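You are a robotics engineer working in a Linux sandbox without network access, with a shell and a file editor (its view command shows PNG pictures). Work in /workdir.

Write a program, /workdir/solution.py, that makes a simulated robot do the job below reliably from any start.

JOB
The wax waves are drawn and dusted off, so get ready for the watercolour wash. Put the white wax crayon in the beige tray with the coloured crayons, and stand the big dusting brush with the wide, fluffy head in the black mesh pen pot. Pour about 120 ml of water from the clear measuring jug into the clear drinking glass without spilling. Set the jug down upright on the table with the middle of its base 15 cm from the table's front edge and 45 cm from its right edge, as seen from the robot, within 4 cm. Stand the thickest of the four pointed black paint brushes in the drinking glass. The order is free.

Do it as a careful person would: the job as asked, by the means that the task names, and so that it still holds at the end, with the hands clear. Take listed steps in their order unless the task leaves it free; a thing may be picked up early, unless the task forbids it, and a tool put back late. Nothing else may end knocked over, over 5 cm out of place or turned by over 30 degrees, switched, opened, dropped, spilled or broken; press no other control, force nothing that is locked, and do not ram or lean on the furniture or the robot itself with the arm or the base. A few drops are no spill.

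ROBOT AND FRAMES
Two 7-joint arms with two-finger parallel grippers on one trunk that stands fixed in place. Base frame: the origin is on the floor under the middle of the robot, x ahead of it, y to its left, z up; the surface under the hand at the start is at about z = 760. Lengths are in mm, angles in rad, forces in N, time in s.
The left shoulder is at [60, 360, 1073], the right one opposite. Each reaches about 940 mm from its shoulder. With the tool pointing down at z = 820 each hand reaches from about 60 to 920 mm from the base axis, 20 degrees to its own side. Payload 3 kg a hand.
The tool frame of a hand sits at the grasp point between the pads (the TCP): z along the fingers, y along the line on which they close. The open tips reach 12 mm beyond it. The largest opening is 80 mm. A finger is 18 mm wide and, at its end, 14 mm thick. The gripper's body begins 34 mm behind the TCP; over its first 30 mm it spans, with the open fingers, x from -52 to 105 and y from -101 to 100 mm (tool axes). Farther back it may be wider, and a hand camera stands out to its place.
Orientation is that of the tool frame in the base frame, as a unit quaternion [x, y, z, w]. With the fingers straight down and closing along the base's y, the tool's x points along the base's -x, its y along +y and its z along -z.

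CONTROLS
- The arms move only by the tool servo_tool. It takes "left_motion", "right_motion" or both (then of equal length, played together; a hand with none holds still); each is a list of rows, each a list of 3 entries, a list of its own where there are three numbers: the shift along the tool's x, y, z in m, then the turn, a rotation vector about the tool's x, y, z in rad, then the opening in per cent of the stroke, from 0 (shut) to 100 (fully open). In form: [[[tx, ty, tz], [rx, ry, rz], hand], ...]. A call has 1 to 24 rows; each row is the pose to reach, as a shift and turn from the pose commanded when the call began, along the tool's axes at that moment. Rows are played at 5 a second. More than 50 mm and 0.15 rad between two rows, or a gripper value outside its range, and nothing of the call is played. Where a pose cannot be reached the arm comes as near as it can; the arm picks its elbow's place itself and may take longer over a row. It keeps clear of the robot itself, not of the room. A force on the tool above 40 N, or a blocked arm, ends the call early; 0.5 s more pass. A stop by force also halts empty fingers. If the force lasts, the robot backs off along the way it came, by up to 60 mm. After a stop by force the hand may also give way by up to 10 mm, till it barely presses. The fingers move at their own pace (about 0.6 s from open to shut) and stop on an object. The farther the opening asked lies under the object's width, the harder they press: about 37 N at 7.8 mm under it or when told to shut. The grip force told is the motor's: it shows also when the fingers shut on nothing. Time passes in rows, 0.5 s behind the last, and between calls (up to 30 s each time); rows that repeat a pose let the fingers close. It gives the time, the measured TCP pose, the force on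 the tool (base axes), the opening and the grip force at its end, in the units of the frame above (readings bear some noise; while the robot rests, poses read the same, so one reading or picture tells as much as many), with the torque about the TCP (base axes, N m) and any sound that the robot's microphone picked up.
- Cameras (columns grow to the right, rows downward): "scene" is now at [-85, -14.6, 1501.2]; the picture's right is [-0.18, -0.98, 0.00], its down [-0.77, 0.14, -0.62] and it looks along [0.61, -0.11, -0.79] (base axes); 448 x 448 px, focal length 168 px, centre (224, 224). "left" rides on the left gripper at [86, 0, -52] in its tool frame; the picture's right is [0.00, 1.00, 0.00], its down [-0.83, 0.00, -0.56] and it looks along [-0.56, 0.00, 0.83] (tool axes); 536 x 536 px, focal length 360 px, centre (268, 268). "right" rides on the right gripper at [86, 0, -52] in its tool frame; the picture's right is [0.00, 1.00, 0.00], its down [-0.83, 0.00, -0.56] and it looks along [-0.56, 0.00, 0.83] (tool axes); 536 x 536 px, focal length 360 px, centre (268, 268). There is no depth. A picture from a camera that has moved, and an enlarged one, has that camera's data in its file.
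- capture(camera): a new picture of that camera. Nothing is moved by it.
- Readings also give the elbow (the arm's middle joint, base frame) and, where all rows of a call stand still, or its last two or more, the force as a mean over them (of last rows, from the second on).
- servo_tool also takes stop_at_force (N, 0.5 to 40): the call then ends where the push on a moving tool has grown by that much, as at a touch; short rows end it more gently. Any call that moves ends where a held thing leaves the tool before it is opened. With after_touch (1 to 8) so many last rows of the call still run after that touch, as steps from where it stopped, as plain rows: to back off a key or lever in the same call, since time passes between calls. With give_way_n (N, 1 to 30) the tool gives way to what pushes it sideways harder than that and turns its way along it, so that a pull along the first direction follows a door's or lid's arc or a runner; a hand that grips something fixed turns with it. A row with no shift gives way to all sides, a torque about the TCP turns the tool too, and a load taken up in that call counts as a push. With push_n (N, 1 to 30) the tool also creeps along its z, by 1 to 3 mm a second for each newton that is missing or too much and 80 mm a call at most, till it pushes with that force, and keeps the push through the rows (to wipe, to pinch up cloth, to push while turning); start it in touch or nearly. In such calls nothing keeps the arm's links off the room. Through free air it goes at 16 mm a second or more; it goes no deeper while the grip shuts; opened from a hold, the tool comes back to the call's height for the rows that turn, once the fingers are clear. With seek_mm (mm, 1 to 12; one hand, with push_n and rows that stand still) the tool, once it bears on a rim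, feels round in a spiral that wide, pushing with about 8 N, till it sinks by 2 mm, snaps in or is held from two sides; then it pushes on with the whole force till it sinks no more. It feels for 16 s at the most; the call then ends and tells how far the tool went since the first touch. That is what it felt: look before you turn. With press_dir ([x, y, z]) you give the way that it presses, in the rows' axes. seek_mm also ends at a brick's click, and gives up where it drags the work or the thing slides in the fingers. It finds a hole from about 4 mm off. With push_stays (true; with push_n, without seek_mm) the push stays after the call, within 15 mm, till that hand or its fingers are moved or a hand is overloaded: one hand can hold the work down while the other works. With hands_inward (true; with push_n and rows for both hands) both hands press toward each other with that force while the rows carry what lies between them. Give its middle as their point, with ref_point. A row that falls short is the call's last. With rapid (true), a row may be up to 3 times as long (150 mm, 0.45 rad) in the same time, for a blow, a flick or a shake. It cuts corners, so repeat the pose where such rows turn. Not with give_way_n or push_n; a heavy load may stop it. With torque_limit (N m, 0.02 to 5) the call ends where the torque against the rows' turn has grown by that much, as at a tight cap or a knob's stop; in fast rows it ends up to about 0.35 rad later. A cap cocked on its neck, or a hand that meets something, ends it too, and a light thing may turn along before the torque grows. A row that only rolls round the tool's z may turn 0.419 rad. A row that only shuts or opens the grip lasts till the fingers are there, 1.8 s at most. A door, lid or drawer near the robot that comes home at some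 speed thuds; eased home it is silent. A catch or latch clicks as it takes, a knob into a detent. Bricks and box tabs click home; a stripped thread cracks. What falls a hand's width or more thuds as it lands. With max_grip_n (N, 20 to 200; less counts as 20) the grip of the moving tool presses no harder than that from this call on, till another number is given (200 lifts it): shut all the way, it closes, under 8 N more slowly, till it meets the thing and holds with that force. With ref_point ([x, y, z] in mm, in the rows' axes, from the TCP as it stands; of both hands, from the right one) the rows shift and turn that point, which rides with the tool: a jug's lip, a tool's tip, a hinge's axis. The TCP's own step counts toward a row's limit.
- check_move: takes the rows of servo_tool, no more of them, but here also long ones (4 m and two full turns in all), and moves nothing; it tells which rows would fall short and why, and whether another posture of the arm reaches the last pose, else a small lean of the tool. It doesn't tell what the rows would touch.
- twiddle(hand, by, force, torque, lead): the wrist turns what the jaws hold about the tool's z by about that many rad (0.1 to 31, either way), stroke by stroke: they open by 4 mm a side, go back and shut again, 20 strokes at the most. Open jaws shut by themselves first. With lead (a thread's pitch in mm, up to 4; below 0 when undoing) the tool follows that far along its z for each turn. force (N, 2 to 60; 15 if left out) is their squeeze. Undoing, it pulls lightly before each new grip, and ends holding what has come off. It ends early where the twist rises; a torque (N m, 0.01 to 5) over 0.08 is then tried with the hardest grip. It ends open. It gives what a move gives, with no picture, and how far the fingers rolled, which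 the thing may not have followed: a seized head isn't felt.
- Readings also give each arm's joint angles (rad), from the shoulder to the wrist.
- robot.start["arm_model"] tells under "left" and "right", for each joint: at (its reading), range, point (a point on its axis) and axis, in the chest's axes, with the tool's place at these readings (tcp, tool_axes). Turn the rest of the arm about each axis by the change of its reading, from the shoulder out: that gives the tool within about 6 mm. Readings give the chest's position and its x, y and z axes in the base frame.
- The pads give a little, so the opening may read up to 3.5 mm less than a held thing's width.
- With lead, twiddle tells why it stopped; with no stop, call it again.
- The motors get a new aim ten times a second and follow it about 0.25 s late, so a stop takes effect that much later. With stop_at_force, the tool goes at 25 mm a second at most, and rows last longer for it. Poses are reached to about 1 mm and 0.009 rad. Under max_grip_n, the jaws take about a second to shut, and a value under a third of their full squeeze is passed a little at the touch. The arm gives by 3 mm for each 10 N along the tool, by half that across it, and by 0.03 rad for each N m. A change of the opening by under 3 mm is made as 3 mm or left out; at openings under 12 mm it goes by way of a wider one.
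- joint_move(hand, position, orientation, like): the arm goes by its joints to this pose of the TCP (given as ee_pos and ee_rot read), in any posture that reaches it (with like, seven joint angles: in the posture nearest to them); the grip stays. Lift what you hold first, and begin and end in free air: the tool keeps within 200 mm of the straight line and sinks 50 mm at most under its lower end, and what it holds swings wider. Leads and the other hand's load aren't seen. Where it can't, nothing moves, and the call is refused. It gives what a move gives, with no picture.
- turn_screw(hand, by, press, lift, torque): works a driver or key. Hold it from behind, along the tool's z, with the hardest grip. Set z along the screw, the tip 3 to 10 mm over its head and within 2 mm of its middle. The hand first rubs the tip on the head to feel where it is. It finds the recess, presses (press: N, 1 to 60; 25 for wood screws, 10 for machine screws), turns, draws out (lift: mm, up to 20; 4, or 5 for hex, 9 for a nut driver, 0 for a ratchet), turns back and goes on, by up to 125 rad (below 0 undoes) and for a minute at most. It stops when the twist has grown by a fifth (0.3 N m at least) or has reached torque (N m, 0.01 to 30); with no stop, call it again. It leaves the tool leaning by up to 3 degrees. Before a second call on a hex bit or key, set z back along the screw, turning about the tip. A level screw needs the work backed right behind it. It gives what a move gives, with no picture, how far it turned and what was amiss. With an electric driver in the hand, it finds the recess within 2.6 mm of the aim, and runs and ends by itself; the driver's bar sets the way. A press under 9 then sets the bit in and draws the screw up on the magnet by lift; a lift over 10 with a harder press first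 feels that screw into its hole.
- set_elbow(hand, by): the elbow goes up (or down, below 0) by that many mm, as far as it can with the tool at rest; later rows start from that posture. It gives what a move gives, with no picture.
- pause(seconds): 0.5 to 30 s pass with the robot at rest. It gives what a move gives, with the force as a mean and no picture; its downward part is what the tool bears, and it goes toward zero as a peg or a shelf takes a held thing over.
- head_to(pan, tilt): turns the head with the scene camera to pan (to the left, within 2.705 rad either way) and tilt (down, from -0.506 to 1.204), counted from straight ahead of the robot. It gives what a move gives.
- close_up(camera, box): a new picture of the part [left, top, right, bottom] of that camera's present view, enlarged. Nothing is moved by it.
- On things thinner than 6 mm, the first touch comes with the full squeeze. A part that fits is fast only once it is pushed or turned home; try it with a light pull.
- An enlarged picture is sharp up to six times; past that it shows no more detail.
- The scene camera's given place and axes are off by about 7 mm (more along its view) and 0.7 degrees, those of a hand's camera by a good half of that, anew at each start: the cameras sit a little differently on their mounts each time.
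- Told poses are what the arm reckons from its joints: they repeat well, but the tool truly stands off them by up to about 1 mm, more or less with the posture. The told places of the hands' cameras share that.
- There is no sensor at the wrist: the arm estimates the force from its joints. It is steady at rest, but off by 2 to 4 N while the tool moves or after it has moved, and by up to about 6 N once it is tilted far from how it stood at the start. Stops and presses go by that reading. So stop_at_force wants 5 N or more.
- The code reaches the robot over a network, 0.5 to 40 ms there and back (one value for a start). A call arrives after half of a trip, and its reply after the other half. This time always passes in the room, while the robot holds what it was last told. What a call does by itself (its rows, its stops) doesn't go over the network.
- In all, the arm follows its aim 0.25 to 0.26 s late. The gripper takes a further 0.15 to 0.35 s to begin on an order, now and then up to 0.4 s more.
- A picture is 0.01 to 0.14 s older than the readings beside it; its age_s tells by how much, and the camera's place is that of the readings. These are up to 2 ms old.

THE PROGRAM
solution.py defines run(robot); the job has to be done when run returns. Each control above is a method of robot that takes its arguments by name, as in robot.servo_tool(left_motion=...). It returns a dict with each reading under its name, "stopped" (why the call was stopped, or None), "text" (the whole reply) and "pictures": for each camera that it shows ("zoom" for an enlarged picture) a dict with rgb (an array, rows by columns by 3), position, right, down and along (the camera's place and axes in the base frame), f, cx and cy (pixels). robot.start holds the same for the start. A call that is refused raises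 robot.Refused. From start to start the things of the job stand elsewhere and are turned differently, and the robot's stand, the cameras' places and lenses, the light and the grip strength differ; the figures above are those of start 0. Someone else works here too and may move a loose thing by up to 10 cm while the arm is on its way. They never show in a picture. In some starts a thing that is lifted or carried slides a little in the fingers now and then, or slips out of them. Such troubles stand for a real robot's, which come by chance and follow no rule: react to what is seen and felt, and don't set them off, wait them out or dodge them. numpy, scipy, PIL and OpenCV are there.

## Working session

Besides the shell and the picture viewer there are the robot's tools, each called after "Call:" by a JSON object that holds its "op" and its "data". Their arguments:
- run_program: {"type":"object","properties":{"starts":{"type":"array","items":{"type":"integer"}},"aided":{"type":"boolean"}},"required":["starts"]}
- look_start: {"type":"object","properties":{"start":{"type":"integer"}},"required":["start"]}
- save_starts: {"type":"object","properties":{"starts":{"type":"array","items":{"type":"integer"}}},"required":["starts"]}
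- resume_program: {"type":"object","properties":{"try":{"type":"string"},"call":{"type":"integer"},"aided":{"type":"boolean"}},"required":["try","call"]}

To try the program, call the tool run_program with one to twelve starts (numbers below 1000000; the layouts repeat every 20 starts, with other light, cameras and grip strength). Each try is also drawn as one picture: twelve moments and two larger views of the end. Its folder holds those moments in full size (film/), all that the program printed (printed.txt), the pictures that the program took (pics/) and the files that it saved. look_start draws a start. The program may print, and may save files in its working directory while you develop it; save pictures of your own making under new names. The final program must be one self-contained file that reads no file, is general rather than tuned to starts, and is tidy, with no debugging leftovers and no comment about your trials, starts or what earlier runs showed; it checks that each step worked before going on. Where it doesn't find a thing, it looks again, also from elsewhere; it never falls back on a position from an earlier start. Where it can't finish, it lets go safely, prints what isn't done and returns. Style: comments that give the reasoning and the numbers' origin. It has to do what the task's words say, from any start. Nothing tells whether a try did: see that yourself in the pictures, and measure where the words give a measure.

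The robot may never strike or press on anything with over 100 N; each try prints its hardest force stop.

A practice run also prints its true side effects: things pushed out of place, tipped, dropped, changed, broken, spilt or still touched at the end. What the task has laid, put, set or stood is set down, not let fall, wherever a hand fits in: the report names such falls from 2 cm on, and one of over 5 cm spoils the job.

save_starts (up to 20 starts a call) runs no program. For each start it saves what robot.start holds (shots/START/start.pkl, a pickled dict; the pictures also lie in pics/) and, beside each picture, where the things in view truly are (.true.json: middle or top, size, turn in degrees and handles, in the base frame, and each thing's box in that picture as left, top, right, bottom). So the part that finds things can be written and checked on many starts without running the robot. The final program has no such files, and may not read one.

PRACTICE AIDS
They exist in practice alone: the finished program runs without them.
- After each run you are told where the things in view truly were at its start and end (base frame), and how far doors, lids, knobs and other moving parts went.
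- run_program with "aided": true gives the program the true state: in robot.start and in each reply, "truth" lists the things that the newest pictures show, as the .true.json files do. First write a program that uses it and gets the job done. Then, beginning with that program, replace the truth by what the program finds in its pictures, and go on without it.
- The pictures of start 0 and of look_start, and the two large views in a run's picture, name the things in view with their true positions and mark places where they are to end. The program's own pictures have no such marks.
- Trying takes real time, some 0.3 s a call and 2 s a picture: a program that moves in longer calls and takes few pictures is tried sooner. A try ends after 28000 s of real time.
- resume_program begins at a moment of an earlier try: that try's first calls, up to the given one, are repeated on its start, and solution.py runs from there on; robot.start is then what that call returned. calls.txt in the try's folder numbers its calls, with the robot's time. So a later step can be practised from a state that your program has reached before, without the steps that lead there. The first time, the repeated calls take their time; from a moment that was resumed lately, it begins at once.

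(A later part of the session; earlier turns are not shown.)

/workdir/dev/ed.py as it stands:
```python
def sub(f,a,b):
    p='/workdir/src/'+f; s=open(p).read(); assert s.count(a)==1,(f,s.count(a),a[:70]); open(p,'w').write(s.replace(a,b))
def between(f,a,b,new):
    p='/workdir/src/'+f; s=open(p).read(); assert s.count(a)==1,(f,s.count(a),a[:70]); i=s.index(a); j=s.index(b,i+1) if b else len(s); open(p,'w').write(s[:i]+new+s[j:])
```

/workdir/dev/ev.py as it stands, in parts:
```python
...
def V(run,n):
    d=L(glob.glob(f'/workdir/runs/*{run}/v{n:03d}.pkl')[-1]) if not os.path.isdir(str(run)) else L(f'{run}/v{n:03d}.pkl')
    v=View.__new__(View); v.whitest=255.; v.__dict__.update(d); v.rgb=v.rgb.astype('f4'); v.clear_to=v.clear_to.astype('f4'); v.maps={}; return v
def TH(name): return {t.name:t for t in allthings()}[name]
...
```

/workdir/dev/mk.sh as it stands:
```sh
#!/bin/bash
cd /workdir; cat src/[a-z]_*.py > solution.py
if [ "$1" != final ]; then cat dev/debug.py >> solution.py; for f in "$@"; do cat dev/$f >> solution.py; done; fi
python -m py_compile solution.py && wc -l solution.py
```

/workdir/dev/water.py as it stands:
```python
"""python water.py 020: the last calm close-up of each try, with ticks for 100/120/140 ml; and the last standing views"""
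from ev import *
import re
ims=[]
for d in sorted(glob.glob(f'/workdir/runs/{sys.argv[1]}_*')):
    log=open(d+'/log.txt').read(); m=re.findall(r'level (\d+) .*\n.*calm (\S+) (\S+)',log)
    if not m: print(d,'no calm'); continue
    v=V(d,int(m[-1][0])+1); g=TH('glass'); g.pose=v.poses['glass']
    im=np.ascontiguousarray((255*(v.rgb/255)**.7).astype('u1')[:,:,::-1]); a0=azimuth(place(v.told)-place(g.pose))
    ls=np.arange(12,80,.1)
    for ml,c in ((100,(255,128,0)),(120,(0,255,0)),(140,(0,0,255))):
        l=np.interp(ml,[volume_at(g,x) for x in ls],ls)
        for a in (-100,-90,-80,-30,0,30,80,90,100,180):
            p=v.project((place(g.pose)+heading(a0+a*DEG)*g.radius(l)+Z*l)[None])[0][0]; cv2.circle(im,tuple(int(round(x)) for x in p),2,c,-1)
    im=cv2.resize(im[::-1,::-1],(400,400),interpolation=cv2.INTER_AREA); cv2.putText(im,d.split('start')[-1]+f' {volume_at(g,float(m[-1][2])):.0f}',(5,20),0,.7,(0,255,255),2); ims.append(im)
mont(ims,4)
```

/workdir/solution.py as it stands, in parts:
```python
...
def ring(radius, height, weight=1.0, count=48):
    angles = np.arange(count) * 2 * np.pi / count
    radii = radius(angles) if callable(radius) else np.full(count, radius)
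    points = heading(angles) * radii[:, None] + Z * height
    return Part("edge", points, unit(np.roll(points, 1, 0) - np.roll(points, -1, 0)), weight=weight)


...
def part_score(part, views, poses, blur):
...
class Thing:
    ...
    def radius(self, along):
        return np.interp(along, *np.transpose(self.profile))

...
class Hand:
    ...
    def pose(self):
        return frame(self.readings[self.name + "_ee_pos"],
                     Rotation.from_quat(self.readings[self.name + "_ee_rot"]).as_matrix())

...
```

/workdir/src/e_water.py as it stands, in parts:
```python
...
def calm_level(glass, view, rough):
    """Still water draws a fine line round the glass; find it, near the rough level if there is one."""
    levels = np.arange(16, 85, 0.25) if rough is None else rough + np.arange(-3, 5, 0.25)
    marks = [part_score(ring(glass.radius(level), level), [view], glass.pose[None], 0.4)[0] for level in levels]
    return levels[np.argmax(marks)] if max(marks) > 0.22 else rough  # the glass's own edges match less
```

Call:
{"op": "run_program", "data": {"starts": [0,1,2,3,10], "aided": true}}

```text
start 0: the program ran to its end; ended at 242 s after 146 calls; force stops 0; side effects: none; picture: runs/036_start0/film.png
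truly, at the start (base frame, mm): white wax crayon middle [786.0, 155.0, 768.0], turned 93.0 degrees; crayon tray top [469.0, 221.0, 762.0], turned 151.0 degrees; soft dusting brush middle [346.0, 239.0, 770.0], turned -92.0 degrees; pen pot top [590.0, 390.0, 764.0], turned -90.0 degrees; measuring jug middle [465.0, -300.0, 832.0], turned -87.0 degrees; brush glass middle [434.0, 66.0, 806.0], turned -30.0 degrees; front of the craft table top [455.0, 100.0, 760.0], turned -90.0 degrees; thick paint brush middle [632.0, 86.0, 766.0], turned 81.0 degrees; pen pot middle [590.0, 390.0, 809.0], turned -90.0 degrees; mixing flap middle [668.0, -71.0, 771.0], turned to 180.0 degrees (shut 0.0, open 180.0); brown paint pan middle [705.0, -127.0, 766.0], turned -101.0 degrees; dark indigo paint pan middle [708.0, -111.0, 766.0], turned -101.0 degrees; pink paint pan middle [711.0, -95.0, 766.0], turned -101.0 degrees; dark green paint pan middle [740.0, -132.0, 766.0], turned -101.0 degrees; orange pan of yellow paint middle [715.0, -73.0, 766.0], turned -101.0 degrees; red paint pan middle [743.0, -112.0, 766.0], turned -101.0 degrees
truly, at the end (base frame, mm): crayon tray top [469.0, 221.0, 762.0], turned 151.0 degrees; soft dusting brush middle [346.0, 239.0, 770.0], turned -92.0 degrees; pen pot top [590.0, 390.0, 764.0], turned -90.0 degrees; measuring jug middle [479.0, -214.0, 832.0], turned -54.0 degrees; brush glass middle [434.0, 66.0, 806.0], turned -30.0 degrees; thick paint brush middle [632.0, 86.0, 766.0], turned 81.0 degrees; pen pot middle [590.0, 390.0, 809.0], turned -90.0 degrees
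truly, parts that move: mixing flap turns from 0 (shut) to 180 (open) degrees: 180 at the start, 180 to 180 on the way, 180 at the end; heat tool switch slides from 0 (shut) to 12 (open) mm: 0 at the start, 0 to 0 on the way, 0 at the end
Trouble: injected break.
The glass holds about 121 ml.
The jug stands 150 mm from the front edge and 450 mm from the right one.
undone []

start 1: the program ran to its end; ended at 297 s after 182 calls; force stops 0; side effects: none; picture: runs/036_start1/film.png
truly, at the start (base frame, mm): white wax crayon middle [736.0, 105.0, 768.0], turned 93.0 degrees; crayon tray top [394.0, 397.0, 762.0], turned -124.0 degrees; soft dusting brush middle [313.0, -13.0, 770.0], turned 112.0 degrees; pen pot top [540.0, 340.0, 764.0], turned -90.0 degrees; measuring jug middle [383.0, -194.0, 832.0], turned 5.0 degrees; brush glass middle [388.0, 224.0, 806.0], turned 85.0 degrees; front of the craft table top [405.0, 50.0, 760.0], turned -90.0 degrees; thick paint brush middle [535.0, 38.0, 766.0], turned -74.0 degrees; pen pot middle [540.0, 340.0, 809.0], turned -90.0 degrees; crayon tray middle [394.0, 397.0, 769.0], turned -124.0 degrees; green wax crayon middle [404.0, 412.0, 766.0], turned -34.0 degrees; blue wax crayon middle [410.0, 421.0, 766.0], turned -33.0 degrees; red wax crayon middle [417.0, 431.0, 766.0], turned -34.0 degrees; orange wax crayon middle [423.0, 441.0, 766.0], turned -33.0 degrees; yellow wax crayon middle [430.0, 450.0, 766.0], turned -34.0 degrees; fine paint brush middle [672.0, 274.0, 763.0], turned 4.0 degrees
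truly, at the end (base frame, mm): white wax crayon middle [736.0, 105.0, 768.0], turned 93.0 degrees; crayon tray top [394.0, 397.0, 762.0], turned -124.0 degrees; soft dusting brush middle [313.0, -13.0, 770.0], turned 112.0 degrees; measuring jug middle [435.0, -257.0, 832.0], turned -27.0 degrees; brush glass middle [388.0, 224.0, 806.0], turned 85.0 degrees; front of the craft table top [405.0, 50.0, 760.0], turned -90.0 degrees; thick paint brush middle [535.0, 38.0, 766.0], turned -74.0 degrees; yellow wax crayon middle [430.0, 450.0, 766.0], turned -34.0 degrees; orange wax crayon middle [423.0, 441.0, 766.0], turned -33.0 degrees; red wax crayon middle [417.0, 431.0, 766.0], turned -34.0 degrees; blue wax crayon middle [410.0, 421.0, 766.0], turned -33.0 degrees; green wax crayon middle [404.0, 412.0, 766.0], turned -34.0 degrees; crayon tray middle [394.0, 397.0, 769.0], turned -124.0 degrees; pen pot middle [540.0, 340.0, 809.0], turned -90.0 degrees; roll of paper tape middle [595.0, -460.0, 766.0], turned -90.0 degrees
truly, parts that move: mixing flap turns from 0 (shut) to 180 (open) degrees: 180 at the start, 180 to 180 on the way, 180 at the end; heat tool switch slides from 0 (shut) to 12 (open) mm: 0 at the start, 0 to 0 on the way, 0 at the end
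Trouble: injected break.
The glass holds about 114 ml.
The jug stands 151 mm from the front edge and 449 mm from the right one.
undone []

start 2: the program ran to its end; ended at 279 s after 183 calls; force stops 0; side effects: none; picture: runs/036_start2/film.png
truly, at the start (base frame, mm): white wax crayon middle [786.0, 105.0, 768.0], turned 93.0 degrees; crayon tray top [510.0, 157.0, 762.0], turned -79.0 degrees; soft dusting brush middle [381.0, 286.0, 770.0], turned 91.0 degrees; pen pot top [590.0, 340.0, 764.0], turned -90.0 degrees; measuring jug middle [502.0, -167.0, 832.0], turned -113.0 degrees; brush glass middle [354.0, 86.0, 806.0], turned -6.0 degrees; front of the craft table top [455.0, 50.0, 760.0], turned -90.0 degrees; thick paint brush middle [605.0, 130.0, 766.0], turned 86.0 degrees; pen pot middle [590.0, 340.0, 809.0], turned -90.0 degrees; mixing flap middle [668.0, -121.0, 771.0], turned to 180.0 degrees (shut 0.0, open 180.0); brown paint pan middle [705.0, -177.0, 766.0], turned -101.0 degrees; dark indigo paint pan middle [708.0, -161.0, 766.0], turned -101.0 degrees; pink paint pan middle [711.0, -145.0, 766.0], turned -101.0 degrees; yellow wax crayon middle [498.0, 220.0, 766.0], turned 11.0 degrees; orange pan of yellow paint middle [715.0, -123.0, 766.0], turned -101.0 degrees; dark green paint pan middle [740.0, -182.0, 766.0], turned -101.0 degrees
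truly, at the end (base frame, mm): crayon tray top [510.0, 157.0, 762.0], turned -79.0 degrees; soft dusting brush middle [381.0, 286.0, 770.0], turned 91.0 degrees; pen pot top [590.0, 340.0, 764.0], turned -90.0 degrees; measuring jug middle [479.0, -261.0, 832.0], turned -54.0 degrees; brush glass middle [354.0, 86.0, 806.0], turned -6.0 degrees; front of the craft table top [455.0, 50.0, 760.0], turned -90.0 degrees; thick paint brush middle [605.0, 130.0, 766.0], turned 86.0 degrees
truly, parts that move: mixing flap turns from 0 (shut) to 180 (open) degrees: 180 at the start, 180 to 180 on the way, 180 at the end; heat tool switch slides from 0 (shut) to 12 (open) mm: 0 at the start, 0 to 0 on the way, 0 at the end
Trouble: injected break.
The glass holds about 116 ml.
The jug stands 152 mm from the front edge and 450 mm from the right one.
undone []

start 3: the program ran to its end; ended at 327 s after 215 calls; force stops 0; side effects: none; picture: runs/036_start3/film.png
truly, at the start (base frame, mm): white wax crayon middle [736.0, 5.0, 768.0], turned 93.0 degrees; crayon tray top [344.0, 272.0, 762.0], turned -69.0 degrees; soft dusting brush middle [347.0, -41.0, 770.0], turned 68.0 degrees; measuring jug middle [394.0, -295.0, 832.0], turned 72.0 degrees; brush glass middle [477.0, -46.0, 806.0], turned 32.0 degrees; front of the craft table top [405.0, -50.0, 760.0], turned -90.0 degrees; thick paint brush middle [562.0, -9.0, 766.0], turned -86.0 degrees; mixing flap middle [618.0, -221.0, 771.0], turned to 180.0 degrees (shut 0.0, open 180.0); pen pot middle [528.0, 253.0, 809.0], turned -165.0 degrees; fine paint brush middle [672.0, 174.0, 763.0], turned 4.0 degrees; thin paint brush middle [692.0, 165.0, 764.0], turned 7.0 degrees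; medium paint brush middle [701.0, 184.0, 765.0], turned 0.0 degrees; narrow brush towel middle [711.0, 178.0, 760.0], its own corners [[596.0, 216.0, 760.0], [598.0, 136.0, 760.0], [827.0, 141.0, 762.0], [825.0, 220.0, 761.0]], 100% lying open; pink paint pan middle [661.0, -245.0, 766.0], turned -101.0 degrees; dark indigo paint pan middle [658.0, -261.0, 766.0], turned -101.0 degrees; orange pan of yellow paint middle [665.0, -222.0, 766.0], turned -101.0 degrees
truly, at the end (base frame, mm): white wax crayon middle [736.0, 5.0, 768.0], turned 93.0 degrees; crayon tray top [344.0, 272.0, 762.0], turned -69.0 degrees; soft dusting brush middle [347.0, -41.0, 770.0], turned 68.0 degrees; pen pot top [528.0, 253.0, 764.0], turned -165.0 degrees; measuring jug middle [431.0, -359.0, 832.0], turned -51.0 degrees; brush glass middle [477.0, -46.0, 806.0], turned 32.0 degrees; front of the craft table top [405.0, -50.0, 760.0], turned -90.0 degrees; thick paint brush middle [562.0, -9.0, 766.0], turned -86.0 degrees; roll of paper tape middle [595.0, -560.0, 766.0], turned -90.0 degrees
truly, parts that move: mixing flap turns from 0 (shut) to 180 (open) degrees: 180 at the start, 180 to 180 on the way, 180 at the end; heat tool switch slides from 0 (shut) to 12 (open) mm: 0 at the start, 0 to 0 on the way, 0 at the end; watercolour tin lid turns from 0 (shut) to 180 (open) degrees: 180 at the start, 180 to 180 on the way, 180 at the end; pan clip slides from 0 (shut) to 1 (open) mm: -0.1 at the start, -0.1 to -0.1 on the way, -0.1 at the end
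Trouble: injected break.
The glass holds about 119 ml.
The jug stands 150 mm from the front edge and 450 mm from the right one.
undone []

start 10: the program ran to its end; ended at 285 s after 174 calls; force stops 0; side effects: none; picture: runs/036_start10/film.png
truly, at the start (base frame, mm): white wax crayon middle [786.0, 155.0, 768.0], turned 93.0 degrees; crayon tray top [460.0, 413.0, 762.0], turned 109.0 degrees; soft dusting brush middle [386.0, 35.0, 770.0], turned -94.0 degrees; pen pot top [590.0, 390.0, 764.0], turned -90.0 degrees; measuring jug middle [527.0, -132.0, 832.0], turned 87.0 degrees; brush glass middle [543.0, 170.0, 806.0], turned 17.0 degrees; front of the craft table top [455.0, 100.0, 760.0], turned -90.0 degrees; thick paint brush middle [620.0, 199.0, 766.0], turned -90.0 degrees; pen pot middle [590.0, 390.0, 809.0], turned -90.0 degrees; blue wax crayon middle [470.0, 385.0, 766.0], turned -160.0 degrees; green wax crayon middle [466.0, 396.0, 766.0], turned -161.0 degrees; red wax crayon middle [474.0, 374.0, 766.0], turned -161.0 degrees; orange wax crayon middle [477.0, 363.0, 766.0], turned -160.0 degrees; yellow wax crayon middle [481.0, 353.0, 766.0], turned -161.0 degrees; crayon tray middle [460.0, 413.0, 769.0], turned 109.0 degrees; mixing flap middle [668.0, -71.0, 771.0], turned to 180.0 degrees (shut 0.0, open 180.0)
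truly, at the end (base frame, mm): white wax crayon middle [786.0, 155.0, 768.0], turned 93.0 degrees; crayon tray top [460.0, 413.0, 762.0], turned 109.0 degrees; soft dusting brush middle [386.0, 35.0, 770.0], turned -94.0 degrees; pen pot top [590.0, 390.0, 764.0], turned -90.0 degrees; measuring jug middle [485.0, -208.0, 832.0], turned -29.0 degrees; brush glass middle [543.0, 170.0, 806.0], turned 17.0 degrees; front of the craft table top [455.0, 100.0, 760.0], turned -90.0 degrees; thick paint brush middle [620.0, 199.0, 766.0], turned -90.0 degrees; crayon tray middle [460.0, 413.0, 769.0], turned 109.0 degrees; green wax crayon middle [466.0, 396.0, 766.0], turned -161.0 degrees; blue wax crayon middle [470.0, 385.0, 766.0], turned -160.0 degrees; red wax crayon middle [474.0, 374.0, 766.0], turned -161.0 degrees; pen pot middle [590.0, 390.0, 809.0], turned -90.0 degrees; orange wax crayon middle [477.0, 363.0, 766.0], turned -160.0 degrees; yellow wax crayon middle [481.0, 353.0, 766.0], turned -161.0 degrees
truly, parts that move: mixing flap turns from 0 (shut) to 180 (open) degrees: 180 at the start, 180 to 180 on the way, 180 at the end; watercolour tin lid turns from 0 (shut) to 180 (open) degrees: 180 at the start, 180 to 180 on the way, 180 at the end
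Trouble: injected break.
The glass holds about 120 ml.
The jug stands 153 mm from the front edge and 450 mm from the right one.
undone []
```

```bash
cd /workdir/dev; for r in ../runs/036_*; do echo $r; grep -E "INJECT|calm|level" $r/log.txt | sed 's/^\[[^]]*\] //; s/level [0-9]* None None/-/; s/level [0-9]* [0-9.]* //' | tr '\n' ';'; echo; done; python water.py 036; ./mk.sh final; grep -nE "DEV|_log|pickle|open\(|truth|start [0-9]|trial|practice" ../solution.py; awk 'length>120' ../solution.py; python -m pyflakes ../solution.py 2>&1 | head
```

```text
../runs/036_start0
-;-;-;-;-;-;-;-;-;-;17;INJECT break 17.23588994499175;-;calm None 27.0;-;-;-;-;-;-;-;-;-;-;72;93;109;122;115;calm 44.0 45.5;
../runs/036_start1
-;-;-;-;-;-;-;-;10;38;INJECT break 38.263841920492936;-;calm None 35.25;-;-;-;-;-;-;-;78;-;-;-;-;calm None 35.25;268;-;calm None 35.25;268;-;calm None 35.25;268;78;calm 34.0 35.25;268;83;calm 35.5 36.75;268;93;calm 38.0 39.0;268;104;calm 41.0 42.0;268;111;calm 43.0 43.75;
../runs/036_start10
-;-;-;-;-;-;-;-;0;33;63;INJECT break 63.27626276857267;-;calm None 39.75;-;-;-;-;-;-;-;-;-;-;-;-;-;-;-;-;-;-;-;-;-;-;-;-;-;113;121;115;calm 44.0 45.25;
../runs/036_start2
-;-;-;-;-;-;-;-;-;0;42;67;INJECT break 66.89194007954632;-;calm None 40.5;-;-;-;-;-;-;-;-;-;-;-;-;-;-;-;-;-;-;-;-;-;-;-;-;-;-;-;-;-;106;109;115;107;calm 42.0 44.25;
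../runs/036_start3
-;-;-;-;-;-;-;-;3;22;61;91;INJECT break 90.65452116004509;-;calm None 43.25;-;-;-;-;-;-;-;-;-;-;-;-;-;-;-;-;-;-;-;-;-;-;-;-;-;-;-;-;-;-;-;-;-;-;-;-;-;-;-;-;-;-;-;-;69;122;115;calm 44.0 45.0;
1994 solution.py
python3.13: No module named pyflakes
```

View /tmp/m.png

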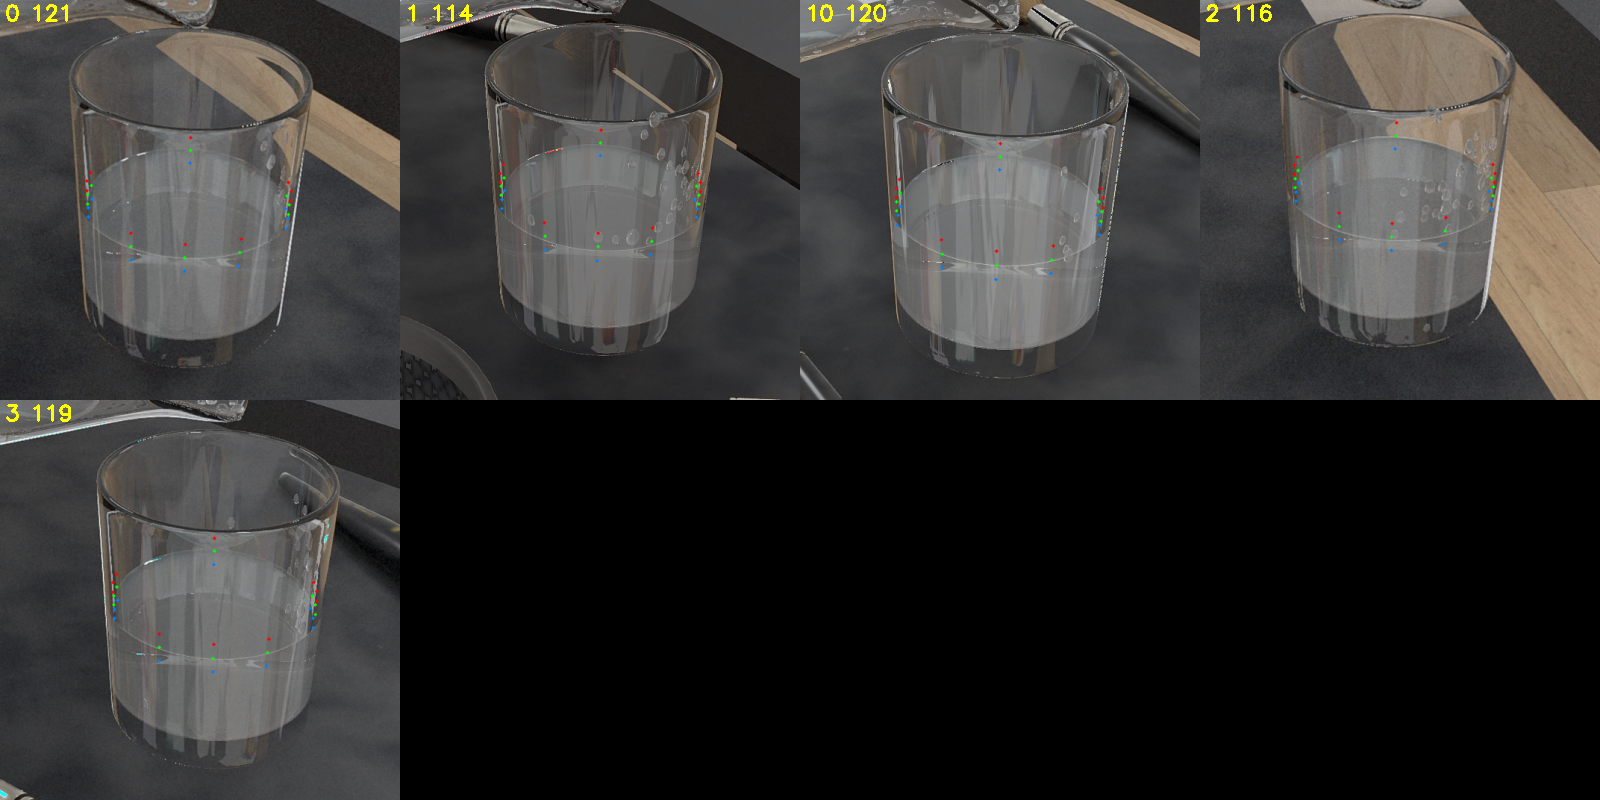

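```bash
cd /workdir/dev; python - <<'E'
from ed import *
between('e_water.py','def calm_level(',None,'''def calm_level(glass, view, rough):
    """Still water draws a fine line round the glass. Away from a rough level, that line has to be the clearer."""
    levels = np.arange(16, 85, 0.25)
    marks = np.array([part_score(ring(glass.radius(z), z), [view], glass.pose[None], 0.4)[0] for z in levels])
    if rough is not None:
        marks[np.abs(levels - rough) > 5] *= 0.75
    return levels[marks.argmax()] if marks.max() > 0.22 else rough  # the glass's own edges match less
''')
E
cat > t63.py <<'E'
from ev import *
import re
n=bad=saved=0
for d in sorted(glob.glob('/workdir/runs/02[0458]_*')+glob.glob('/workdir/runs/03*')):
    for m in re.findall(r'level (\d+) .*\n.*calm (\S+) (\S+)',open(d+'/log.txt').read()):
        v=V(d,int(m[0])+1); g=TH('glass'); g.pose=v.poses['glass']; n+=1
        r=calm_level(g,v,eval(m[1]))
        if abs(r-float(m[2]))>.5: bad+=1; print(d,m,r)
        saved+=abs(calm_level(g,v,82.)-float(m[2]))<2.5
print(n,'pictures',bad,'differ;',saved,'right despite a false rough level')
E
python t63.py; ./mk.sh final; awk 'length>120' ../solution.py
python - <<'E'
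import ast,re
s=open('/workdir/solution.py').read(); t=ast.parse(s)
names=[n.name for n in ast.walk(t) if isinstance(n,(ast.FunctionDef,ast.ClassDef))]+[x.id for n in t.body if isinstance(n,ast.Assign) for g in n.targets for x in ast.walk(g) if isinstance(x,ast.Name)]+[a.asname or a.name for n in t.body if isinstance(n,(ast.Import,ast.ImportFrom)) for a in n.names]
print('unused:',[n for n in set(names) if len(re.findall(r'\b'+n+r'\b',s))<2])
E
grep -nE "DEV|_log\b|pickle|open\(|truth|start [0-9]|trial|practice" ../solution.py; md5sum ../solution.py; cp ../solution.py final_candidate.py
```

```text
/workdir/runs/020_start119 ('35', '44.5', '44.5') 46.75
/workdir/runs/020_start136 ('37', '45.0', '45.0') 45.75
/workdir/runs/025_start208 ('39', '42.5', '42.5') 44.25
/workdir/runs/025_start208 ('42', '45.5', '45.5') 46.75
92 pictures 4 differ; 68 right despite a false rough level
1996 solution.py
unused: []
a06642213dd8fc650ba57651199f8bdb  ../solution.py
```

Call:
{"op": "run_program", "data": {"starts": [280,281,282,283,284,285,286]}}

```text
start 280: the program ran to its end; ended at 402 s after 212 calls; force stops 0; side effects: none; picture: runs/037_start280/film.png
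truly, at the start (base frame, mm): white wax crayon middle [786.0, 155.0, 768.0], turned 93.0 degrees; crayon tray top [469.0, 221.0, 762.0], turned 151.0 degrees; soft dusting brush middle [346.0, 239.0, 770.0], turned -92.0 degrees; pen pot top [590.0, 390.0, 764.0], turned -90.0 degrees; measuring jug middle [465.0, -300.0, 832.0], turned -87.0 degrees; brush glass middle [434.0, 66.0, 806.0], turned -30.0 degrees; front of the craft table top [455.0, 100.0, 760.0], turned -90.0 degrees; thick paint brush middle [632.0, 86.0, 766.0], turned 81.0 degrees; pen pot middle [590.0, 390.0, 809.0], turned -90.0 degrees; mixing flap middle [668.0, -71.0, 771.0], turned to 180.0 degrees (shut 0.0, open 180.0); brown paint pan middle [705.0, -127.0, 766.0], turned -101.0 degrees; dark indigo paint pan middle [708.0, -111.0, 766.0], turned -101.0 degrees; pink paint pan middle [711.0, -95.0, 766.0], turned -101.0 degrees; dark green paint pan middle [740.0, -132.0, 766.0], turned -101.0 degrees; orange pan of yellow paint middle [715.0, -73.0, 766.0], turned -101.0 degrees; red paint pan middle [743.0, -112.0, 766.0], turned -101.0 degrees
truly, at the end (base frame, mm): white wax crayon middle [441.0, 236.0, 766.0], turned 99.0 degrees; crayon tray top [469.0, 221.0, 762.0], turned 151.0 degrees; soft dusting brush middle [569.0, 390.0, 849.0], turned 180.0 degrees; pen pot top [590.0, 390.0, 764.0], turned -90.0 degrees; measuring jug middle [479.0, -213.0, 832.0], turned -57.0 degrees; brush glass middle [434.0, 66.0, 806.0], turned -30.0 degrees; thick paint brush middle [399.0, 54.0, 862.0], turned 16.0 degrees; pen pot middle [590.0, 390.0, 809.0], turned -90.0 degrees
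truly, parts that move: mixing flap turns from 0 (shut) to 180 (open) degrees: 180 at the start, 180 to 180 on the way, 180 at the end; watercolour tin lid turns from 0 (shut) to 180 (open) degrees: 180 at the start, 180 to 180 on the way, 180 at the end; heat tool switch slides from 0 (shut) to 12 (open) mm: 0 at the start, 0 to 0 on the way, 0 at the end; pan clip slides from 0 (shut) to 1 (open) mm: -0.1 at the start, -0.1 to -0.1 on the way, -0.1 at the end
The glass holds about 122 ml.
The jug stands 150 mm from the front edge and 449 mm from the right one.
The jug stands 151 mm from the front edge and 450 mm from the right one.
All done.

start 281: the program ran to its end; ended at 446 s after 232 calls; force stops 0; side effects: none; picture: runs/037_start281/film.png
truly, at the start (base frame, mm): white wax crayon middle [736.0, 105.0, 768.0], turned 93.0 degrees; crayon tray top [394.0, 397.0, 762.0], turned -124.0 degrees; soft dusting brush middle [313.0, -13.0, 770.0], turned 112.0 degrees; pen pot top [540.0, 340.0, 764.0], turned -90.0 degrees; measuring jug middle [383.0, -194.0, 832.0], turned 5.0 degrees; brush glass middle [388.0, 224.0, 806.0], turned 85.0 degrees; front of the craft table top [405.0, 50.0, 760.0], turned -90.0 degrees; thick paint brush middle [535.0, 38.0, 766.0], turned -74.0 degrees; pen pot middle [540.0, 340.0, 809.0], turned -90.0 degrees; mixing flap middle [618.0, -121.0, 771.0], turned to 180.0 degrees (shut 0.0, open 180.0); brown paint pan middle [655.0, -177.0, 766.0], turned -101.0 degrees; dark indigo paint pan middle [658.0, -161.0, 766.0], turned -101.0 degrees; pink paint pan middle [661.0, -145.0, 766.0], turned -101.0 degrees; dark green paint pan middle [690.0, -182.0, 766.0], turned -101.0 degrees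; orange pan of yellow paint middle [665.0, -123.0, 766.0], turned -101.0 degrees; red paint pan middle [693.0, -162.0, 766.0], turned -101.0 degrees
truly, at the end (base frame, mm): white wax crayon middle [376.0, 375.0, 766.0], turned 108.0 degrees; crayon tray top [394.0, 397.0, 762.0], turned -124.0 degrees; soft dusting brush middle [551.0, 357.0, 850.0], turned 43.0 degrees; measuring jug middle [433.0, -255.0, 832.0], turned -29.0 degrees; brush glass middle [388.0, 224.0, 806.0], turned 85.0 degrees; front of the craft table top [405.0, 50.0, 760.0], turned -90.0 degrees; thick paint brush middle [352.0, 219.0, 862.0], turned 5.0 degrees; yellow wax crayon middle [430.0, 450.0, 766.0], turned -34.0 degrees; red wax crayon middle [417.0, 431.0, 766.0], turned -34.0 degrees; blue wax crayon middle [411.0, 421.0, 766.0], turned -33.0 degrees; green wax crayon middle [404.0, 412.0, 766.0], turned -34.0 degrees; crayon tray middle [394.0, 397.0, 769.0], turned -124.0 degrees; pen pot middle [540.0, 340.0, 809.0], turned -90.0 degrees; roll of paper tape middle [595.0, -460.0, 766.0], turned -90.0 degrees
truly, parts that move: mixing flap turns from 0 (shut) to 180 (open) degrees: 180 at the start, 180 to 180 on the way, 180 at the end; heat tool switch slides from 0 (shut) to 12 (open) mm: 0 at the start, 0 to 0 on the way, 0 at the end
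Trouble: the left arm fell short.
The glass holds about 120 ml.
The jug stands 152 mm from the front edge and 450 mm from the right one.
The jug stands 150 mm from the front edge and 454 mm from the right one.
All done.

start 282: the program ran to its end; ended at 408 s after 206 calls; force stops 0; side effects: none; picture: runs/037_start282/film.png
truly, at the start (base frame, mm): white wax crayon middle [786.0, 105.0, 768.0], turned 93.0 degrees; crayon tray top [510.0, 157.0, 762.0], turned -79.0 degrees; soft dusting brush middle [381.0, 286.0, 770.0], turned 91.0 degrees; pen pot top [590.0, 340.0, 764.0], turned -90.0 degrees; measuring jug middle [502.0, -166.0, 832.0], turned -113.0 degrees; brush glass middle [354.0, 86.0, 806.0], turned -6.0 degrees; front of the craft table top [455.0, 50.0, 760.0], turned -90.0 degrees; thick paint brush middle [605.0, 130.0, 766.0], turned 86.0 degrees; mixing flap middle [668.0, -121.0, 771.0], turned to 180.0 degrees (shut 0.0, open 180.0); orange pan of yellow paint middle [715.0, -122.0, 766.0], turned -101.0 degrees; dark violet paint pan middle [719.0, -104.0, 766.0], turned -101.0 degrees; pink paint pan middle [711.0, -145.0, 766.0], turned -101.0 degrees; crimson paint pan middle [723.0, -83.0, 766.0], turned -101.0 degrees; dark indigo paint pan middle [708.0, -161.0, 766.0], turned -101.0 degrees; brown paint pan middle [705.0, -177.0, 766.0], turned -101.0 degrees; watercolour tin middle [731.0, -133.0, 766.0], turned -101.0 degrees
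truly, at the end (base frame, mm): white wax crayon middle [516.0, 128.0, 766.0], turned 49.0 degrees; crayon tray top [510.0, 157.0, 762.0], turned -79.0 degrees; soft dusting brush middle [572.0, 350.0, 850.0], turned 161.0 degrees; pen pot top [590.0, 340.0, 764.0], turned -90.0 degrees; measuring jug middle [483.0, -261.0, 832.0], turned -27.0 degrees; brush glass middle [354.0, 86.0, 806.0], turned -6.0 degrees; front of the craft table top [455.0, 50.0, 760.0], turned -90.0 degrees; thick paint brush middle [319.0, 74.0, 861.0], turned 19.0 degrees
truly, parts that move: mixing flap turns from 0 (shut) to 180 (open) degrees: 180 at the start, 180 to 180 on the way, 180 at the end; watercolour tin lid turns from 0 (shut) to 180 (open) degrees: 180 at the start, 180 to 180 on the way, 180 at the end
The glass holds about 123 ml.
The jug stands 152 mm from the front edge and 449 mm from the right one.
The jug stands 150 mm from the front edge and 446 mm from the right one.
All done.

start 283: the program ran to its end; ended at 437 s after 218 calls; force stops 0; side effects: none; picture: runs/037_start283/film.png
truly, at the start (base frame, mm): white wax crayon middle [736.0, 5.0, 768.0], turned 93.0 degrees; crayon tray top [344.0, 272.0, 762.0], turned -69.0 degrees; soft dusting brush middle [347.0, -41.0, 770.0], turned 68.0 degrees; pen pot top [528.0, 253.0, 764.0], turned -165.0 degrees; measuring jug middle [393.0, -295.0, 832.0], turned 72.0 degrees; brush glass middle [477.0, -46.0, 806.0], turned 32.0 degrees; front of the craft table top [405.0, -50.0, 760.0], turned -90.0 degrees; thick paint brush middle [562.0, -9.0, 766.0], turned -86.0 degrees; brush glass top [477.0, -46.0, 772.0], turned 32.0 degrees; mixing flap middle [618.0, -221.0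, 771.0], turned to 180.0 degrees (shut 0.0, open 180.0); pink paint pan middle [661.0, -245.0, 766.0], turned -101.0 degrees; orange pan of yellow paint middle [665.0, -223.0, 766.0], turned -101.0 degrees; dark indigo paint pan middle [658.0, -261.0, 766.0], turned -101.0 degrees; dark violet paint pan middle [669.0, -204.0, 766.0], turned -101.0 degrees; brown paint pan middle [655.0, -277.0, 766.0], turned -101.0 degrees; crimson paint pan middle [673.0, -183.0, 766.0], turned -101.0 degrees
truly, at the end (base frame, mm): white wax crayon middle [353.0, 242.0, 766.0], turned -18.0 degrees; crayon tray top [344.0, 272.0, 762.0], turned -69.0 degrees; soft dusting brush middle [508.0, 257.0, 849.0], turned 166.0 degrees; pen pot top [528.0, 253.0, 764.0], turned -165.0 degrees; measuring jug middle [427.0, -362.0, 832.0], turned -60.0 degrees; brush glass middle [477.0, -46.0, 806.0], turned 32.0 degrees; front of the craft table top [405.0, -50.0, 760.0], turned -90.0 degrees; thick paint brush middle [441.0, -51.0, 861.0], turned 7.0 degrees; roll of paper tape middle [595.0, -560.0, 766.0], turned -90.0 degrees
truly, parts that move: mixing flap turns from 0 (shut) to 180 (open) degrees: 180 at the start, 180 to 180 on the way, 180 at the end; pan clip slides from 0 (shut) to 1 (open) mm: -0.1 at the start, -0.1 to -0.1 on the way, -0.1 at the end; watercolour tin lid turns from 0 (shut) to 180 (open) degrees: 180 at the start, 180 to 180 on the way, 180 at the end
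The glass holds about 128 ml.
The jug stands 150 mm from the front edge and 447 mm from the right one.
The jug stands 151 mm from the front edge and 452 mm from the right one.
All done.

start 284: the program ran to its end; ended at 403 s after 212 calls; force stops 0; side effects: none; picture: runs/037_start284/film.png
truly, at the start (base frame, mm): white wax crayon middle [686.0, 55.0, 768.0], turned 93.0 degrees; crayon tray top [346.0, 40.0, 762.0], turned -40.0 degrees; soft dusting brush middle [329.0, 284.0, 770.0], turned -12.0 degrees; pen pot top [475.0, 401.0, 764.0], turned 104.0 degrees; measuring jug middle [430.0, -230.0, 832.0], turned -155.0 degrees; brush glass middle [261.0, -115.0, 806.0], turned 106.0 degrees; front of the craft table top [355.0, 0.0, 760.0], turned -90.0 degrees; thick paint brush middle [537.0, 67.0, 766.0], turned 73.0 degrees; pen pot middle [475.0, 401.0, 809.0], turned 104.0 degrees; mixing flap middle [568.0, -171.0, 771.0], turned to 180.0 degrees (shut 0.0, open 180.0); practice card middle [610.0, 390.0, 760.0], turned -86.0 degrees; medium paint brush middle [651.0, 234.0, 765.0], turned 0.0 degrees; fine paint brush middle [622.0, 224.0, 763.0], turned 4.0 degrees; thin paint brush middle [642.0, 215.0, 764.0], turned 7.0 degrees; narrow brush towel middle [661.0, 228.0, 760.0], its own corners [[546.0, 266.0, 760.0], [548.0, 186.0, 760.0], [777.0, 191.0, 762.0], [775.0, 270.0, 761.0]], 100% lying open; brown paint pan middle [605.0, -227.0, 766.0], turned -101.0 degrees
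truly, at the end (base frame, mm): white wax crayon middle [370.0, 16.0, 766.0], turned 87.0 degrees; crayon tray top [346.0, 40.0, 762.0], turned -40.0 degrees; soft dusting brush middle [455.0, 401.0, 850.0], turned 178.0 degrees; measuring jug middle [383.0, -305.0, 832.0], turned -27.0 degrees; brush glass middle [261.0, -115.0, 806.0], turned 106.0 degrees; front of the craft table top [355.0, 0.0, 760.0], turned -90.0 degrees; thick paint brush middle [228.0, -131.0, 861.0], turned 27.0 degrees; pen pot middle [475.0, 401.0, 809.0], turned 104.0 degrees; roll of paper tape middle [545.0, -510.0, 766.0], turned -90.0 degrees; heat tool switch middle [669.0, -603.0, 815.0], slid to 0.0 (shut 0.0, open 12.0); flat greeting card middle [590.0, 530.0, 760.0], turned -93.0 degrees
truly, parts that move: mixing flap turns from 0 (shut) to 180 (open) degrees: 180 at the start, 180 to 180 on the way, 180 at the end; heat tool switch slides from 0 (shut) to 12 (open) mm: 0 at the start, 0 to 0 on the way, 0 at the end; watercolour tin lid turns from 0 (shut) to 180 (open) degrees: 180 at the start, 180 to 180 on the way, 180 at the end
The glass holds about 124 ml.
The jug stands 148 mm from the front edge and 452 mm from the right one.
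The jug stands 148 mm from the front edge and 450 mm from the right one.
All done.

start 285: the program ran to its end; ended at 409 s after 212 calls; force stops 0; side effects: none; picture: runs/037_start285/film.png
truly, at the start (base frame, mm): white wax crayon middle [786.0, 5.0, 768.0], turned 93.0 degrees; crayon tray top [447.0, 237.0, 762.0], turned 66.0 degrees; soft dusting brush middle [362.0, 15.0, 770.0], turned 104.0 degrees; pen pot top [590.0, 240.0, 764.0], turned -90.0 degrees; measuring jug middle [413.0, -336.0, 832.0], turned -39.0 degrees; brush glass middle [481.0, -13.0, 806.0], turned 151.0 degrees; front of the craft table top [455.0, -50.0, 760.0], turned -90.0 degrees; thick paint brush middle [603.0, -34.0, 766.0], turned 75.0 degrees; brush glass top [481.0, -13.0, 772.0], turned 151.0 degrees; mixing flap middle [668.0, -221.0, 771.0], turned to 180.0 degrees (shut 0.0, open 180.0); pen pot middle [590.0, 240.0, 809.0], turned -90.0 degrees; brown paint pan middle [705.0, -277.0, 766.0], turned -101.0 degrees; dark indigo paint pan middle [708.0, -261.0, 766.0], turned -101.0 degrees; pink paint pan middle [711.0, -245.0, 766.0], turned -101.0 degrees; orange pan of yellow paint middle [715.0, -223.0, 766.0], turned -101.0 degrees; dark green paint pan middle [740.0, -282.0, 766.0], turned -101.0 degrees
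truly, at the end (base frame, mm): white wax crayon middle [459.0, 260.0, 766.0], turned 118.0 degrees; crayon tray top [447.0, 237.0, 762.0], turned 66.0 degrees; soft dusting brush middle [569.0, 240.0, 850.0], turned 167.0 degrees; measuring jug middle [480.0, -365.0, 832.0], turned -57.0 degrees; brush glass middle [481.0, -13.0, 806.0], turned 151.0 degrees; front of the craft table top [455.0, -50.0, 760.0], turned -90.0 degrees; thick paint brush middle [445.0, -10.0, 861.0], turned -4.0 degrees
truly, parts that move: mixing flap turns from 0 (shut) to 180 (open) degrees: 180 at the start, 180 to 180 on the way, 180 at the end; pan clip slides from 0 (shut) to 1 (open) mm: -0.1 at the start, -0.1 to -0.1 on the way, -0.1 at the end
The glass holds about 115 ml.
The jug stands 153 mm from the front edge and 449 mm from the right one.
The jug stands 152 mm from the front edge and 449 mm from the right one.
All done.

start 286: the program ran to its end; ended at 427 s after 218 calls; force stops 0; side effects: none; picture: runs/037_start286/film.png
truly, at the start (base frame, mm): white wax crayon middle [736.0, 55.0, 768.0], turned 93.0 degrees; crayon tray top [471.0, 125.0, 762.0], turned 80.0 degrees; soft dusting brush middle [310.0, 237.0, 770.0], turned 73.0 degrees; pen pot top [540.0, 290.0, 764.0], turned -90.0 degrees; measuring jug middle [477.0, -374.0, 832.0], turned 6.0 degrees; brush glass middle [491.0, -71.0, 806.0], turned -146.0 degrees; front of the craft table top [405.0, 0.0, 760.0], turned -90.0 degrees; thick paint brush middle [570.0, 99.0, 766.0], turned -90.0 degrees; brush glass top [491.0, -71.0, 772.0], turned -146.0 degrees; pen pot middle [540.0, 290.0, 809.0], turned -90.0 degrees; crayon tray middle [471.0, 125.0, 769.0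], turned 80.0 degrees; green wax crayon middle [468.0, 107.0, 766.0], turned 170.0 degrees; blue wax crayon middle [466.0, 96.0, 766.0], turned 172.0 degrees; fine paint brush middle [672.0, 224.0, 763.0], turned 4.0 degrees; red wax crayon middle [464.0, 85.0, 766.0], turned 170.0 degrees; orange wax crayon middle [462.0, 73.0, 766.0], turned 172.0 degrees
truly, at the end (base frame, mm): white wax crayon middle [476.0, 156.0, 766.0], turned 132.0 degrees; crayon tray top [471.0, 125.0, 762.0], turned 80.0 degrees; soft dusting brush middle [520.0, 290.0, 849.0], turned 180.0 degrees; pen pot top [540.0, 290.0, 764.0], turned -90.0 degrees; measuring jug middle [431.0, -310.0, 832.0], turned -55.0 degrees; brush glass middle [491.0, -71.0, 806.0], turned -146.0 degrees; front of the craft table top [405.0, 0.0, 760.0], turned -90.0 degrees; thick paint brush middle [454.0, -77.0, 862.0], turned 2.0 degrees; roll of paper tape middle [595.0, -510.0, 766.0], turned -90.0 degrees
truly, parts that move: mixing flap turns from 0 (shut) to 180 (open) degrees: 180 at the start, 180 to 180 on the way, 180 at the end; heat tool switch slides from 0 (shut) to 12 (open) mm: 0 at the start, 0 to 0 on the way, 0 at the end; watercolour tin lid turns from 0 (shut) to 180 (open) degrees: 180 at the start, 180 to 180 on the way, 180 at the end; pan clip slides from 0 (shut) to 1 (open) mm: -0.1 at the start, -0.1 to -0.1 on the way, -0.1 at the end
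The glass holds about 118 ml.
The jug stands 154 mm from the front edge and 450 mm from the right one.
The jug stands 154 mm from the front edge and 450 mm from the right one.
All done.
```

```bash
cd /workdir; ls runs/037_start281; ls runs/037_start281/pics | grep png | tr '\n' ' '; f=$(ls runs/037_start281/pics/*zoom*.json | head -1); cat $f; echo; head -c 1500 runs/037_start281/calls.txt
```

```text
calls.txt
film
film.png
pics
printed.txt
solution.py
000_left.png 000_right.png 000_scene.png 003_left.png 007_right.png 010_right.png 014_right.png 017_left.png 022_left.png 026_left.png 035_left.png 043_left.png 047_left.png 058_zoom.png 059_left.png 065_zoom.png 071_left.png 072_zoom.png 084_right.png 085_left.png 091_left.png 102_zoom.png 117_zoom.png 124_zoom.png 128_zoom.png 140_left.png 141_right.png 145_left.png 156_zoom.png 160_zoom.png 162_zoom.png 164_zoom.png 165_zoom.png 167_zoom.png 169_zoom.png 171_zoom.png 174_zoom.png 176_zoom.png 178_zoom.png 180_zoom.png 182_zoom.png 184_zoom.png 187_zoom.png 189_zoom.png 191_zoom.png 193_zoom.png 195_zoom.png 197_zoom.png 200_zoom.png 201_zoom.png 212_zoom.png 221_zoom.png 229_right.png 230_left.png 236_left.png 247_zoom.png 254_zoom.png 258_zoom.png 266_zoom.png {"position": [579.2, 77.0, 987.0], "right": [-0.8658, -0.5003, -0.002], "down": [-0.2642, 0.4539, 0.851], "along": [-0.4248, 0.7373, -0.5252], "f": 550.7, "cx": 269.5, "cy": 269.5, "age_s": 0.087}
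1 0.1 s check_move
2 2.6 s servo_tool
3 2.7 s capture
4 2.7 s check_move
5 5.0 s servo_tool
6 5.0 s capture
7 5.1 s check_move
8 8.4 s servo_tool
9 8.4 s capture
10 8.4 s check_move
11 11.9 s servo_tool
12 11.9 s capture
13 12.0 s check_move
14 15.1 s servo_tool
15 15.1 s capture
16 15.2 s check_move
17 20.5 s servo_tool
18 21.8 s servo_tool
19 21.8 s capture
20 21.9 s check_move
21 26.0 s servo_tool
22 26.0 s capture
23 56.0 s check_move
24 59.7 s servo_tool
25 61.3 s joint_move
26 62.6 s check_move
27 67.6 s servo_tool
28 67.7 s capture
29 70.3 s servo_tool
30 71.1 s servo_tool
31 75.0 s servo_tool
32 77.5 s servo_tool
33 78.9 s servo_tool
34 79.6 s servo_tool
35 79.6 s capture
36 81.8 s servo_tool
37 83.5 s servo_tool
38 83.5 s capture
39 83.7 s check_move
40 89.0 s servo_tool
41 94.3 s servo_tool
42 96.4 s servo_tool
43 96.6 s check_move
44 102.0 s servo_tool
45 103.0 s servo_tool
46 103.0 s close_up
47 103.4 s capture
48 104.4 s servo_tool
49 107.3 s servo_tool
50 109.2 s servo_tool
51 112.1 s servo_tool
52 112.1 s close_up
53 114.3 s servo_tool
54 116.2 s servo_tool
55 118.3 s servo_tool
56 119.8 s servo_tool
57 119.8 s capture
58 119.8 s close_up
59 121.8 s check_move
60 127.1 s servo_tool
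61 127.8 s servo_tool
62 129.2 s check_move
63 134.5 s servo_tool
64 136.9 s servo_tool
65 137.1 s check_move
66 141.8 s servo_tool
67 141.8 s capture
68 142.7 s capture
69 145.6 s servo_tool
70 146.3 s servo_tool
71 150.2 s servo_tool
72 152.3 s servo_tool
73 152.3 s capture
74 154.
```

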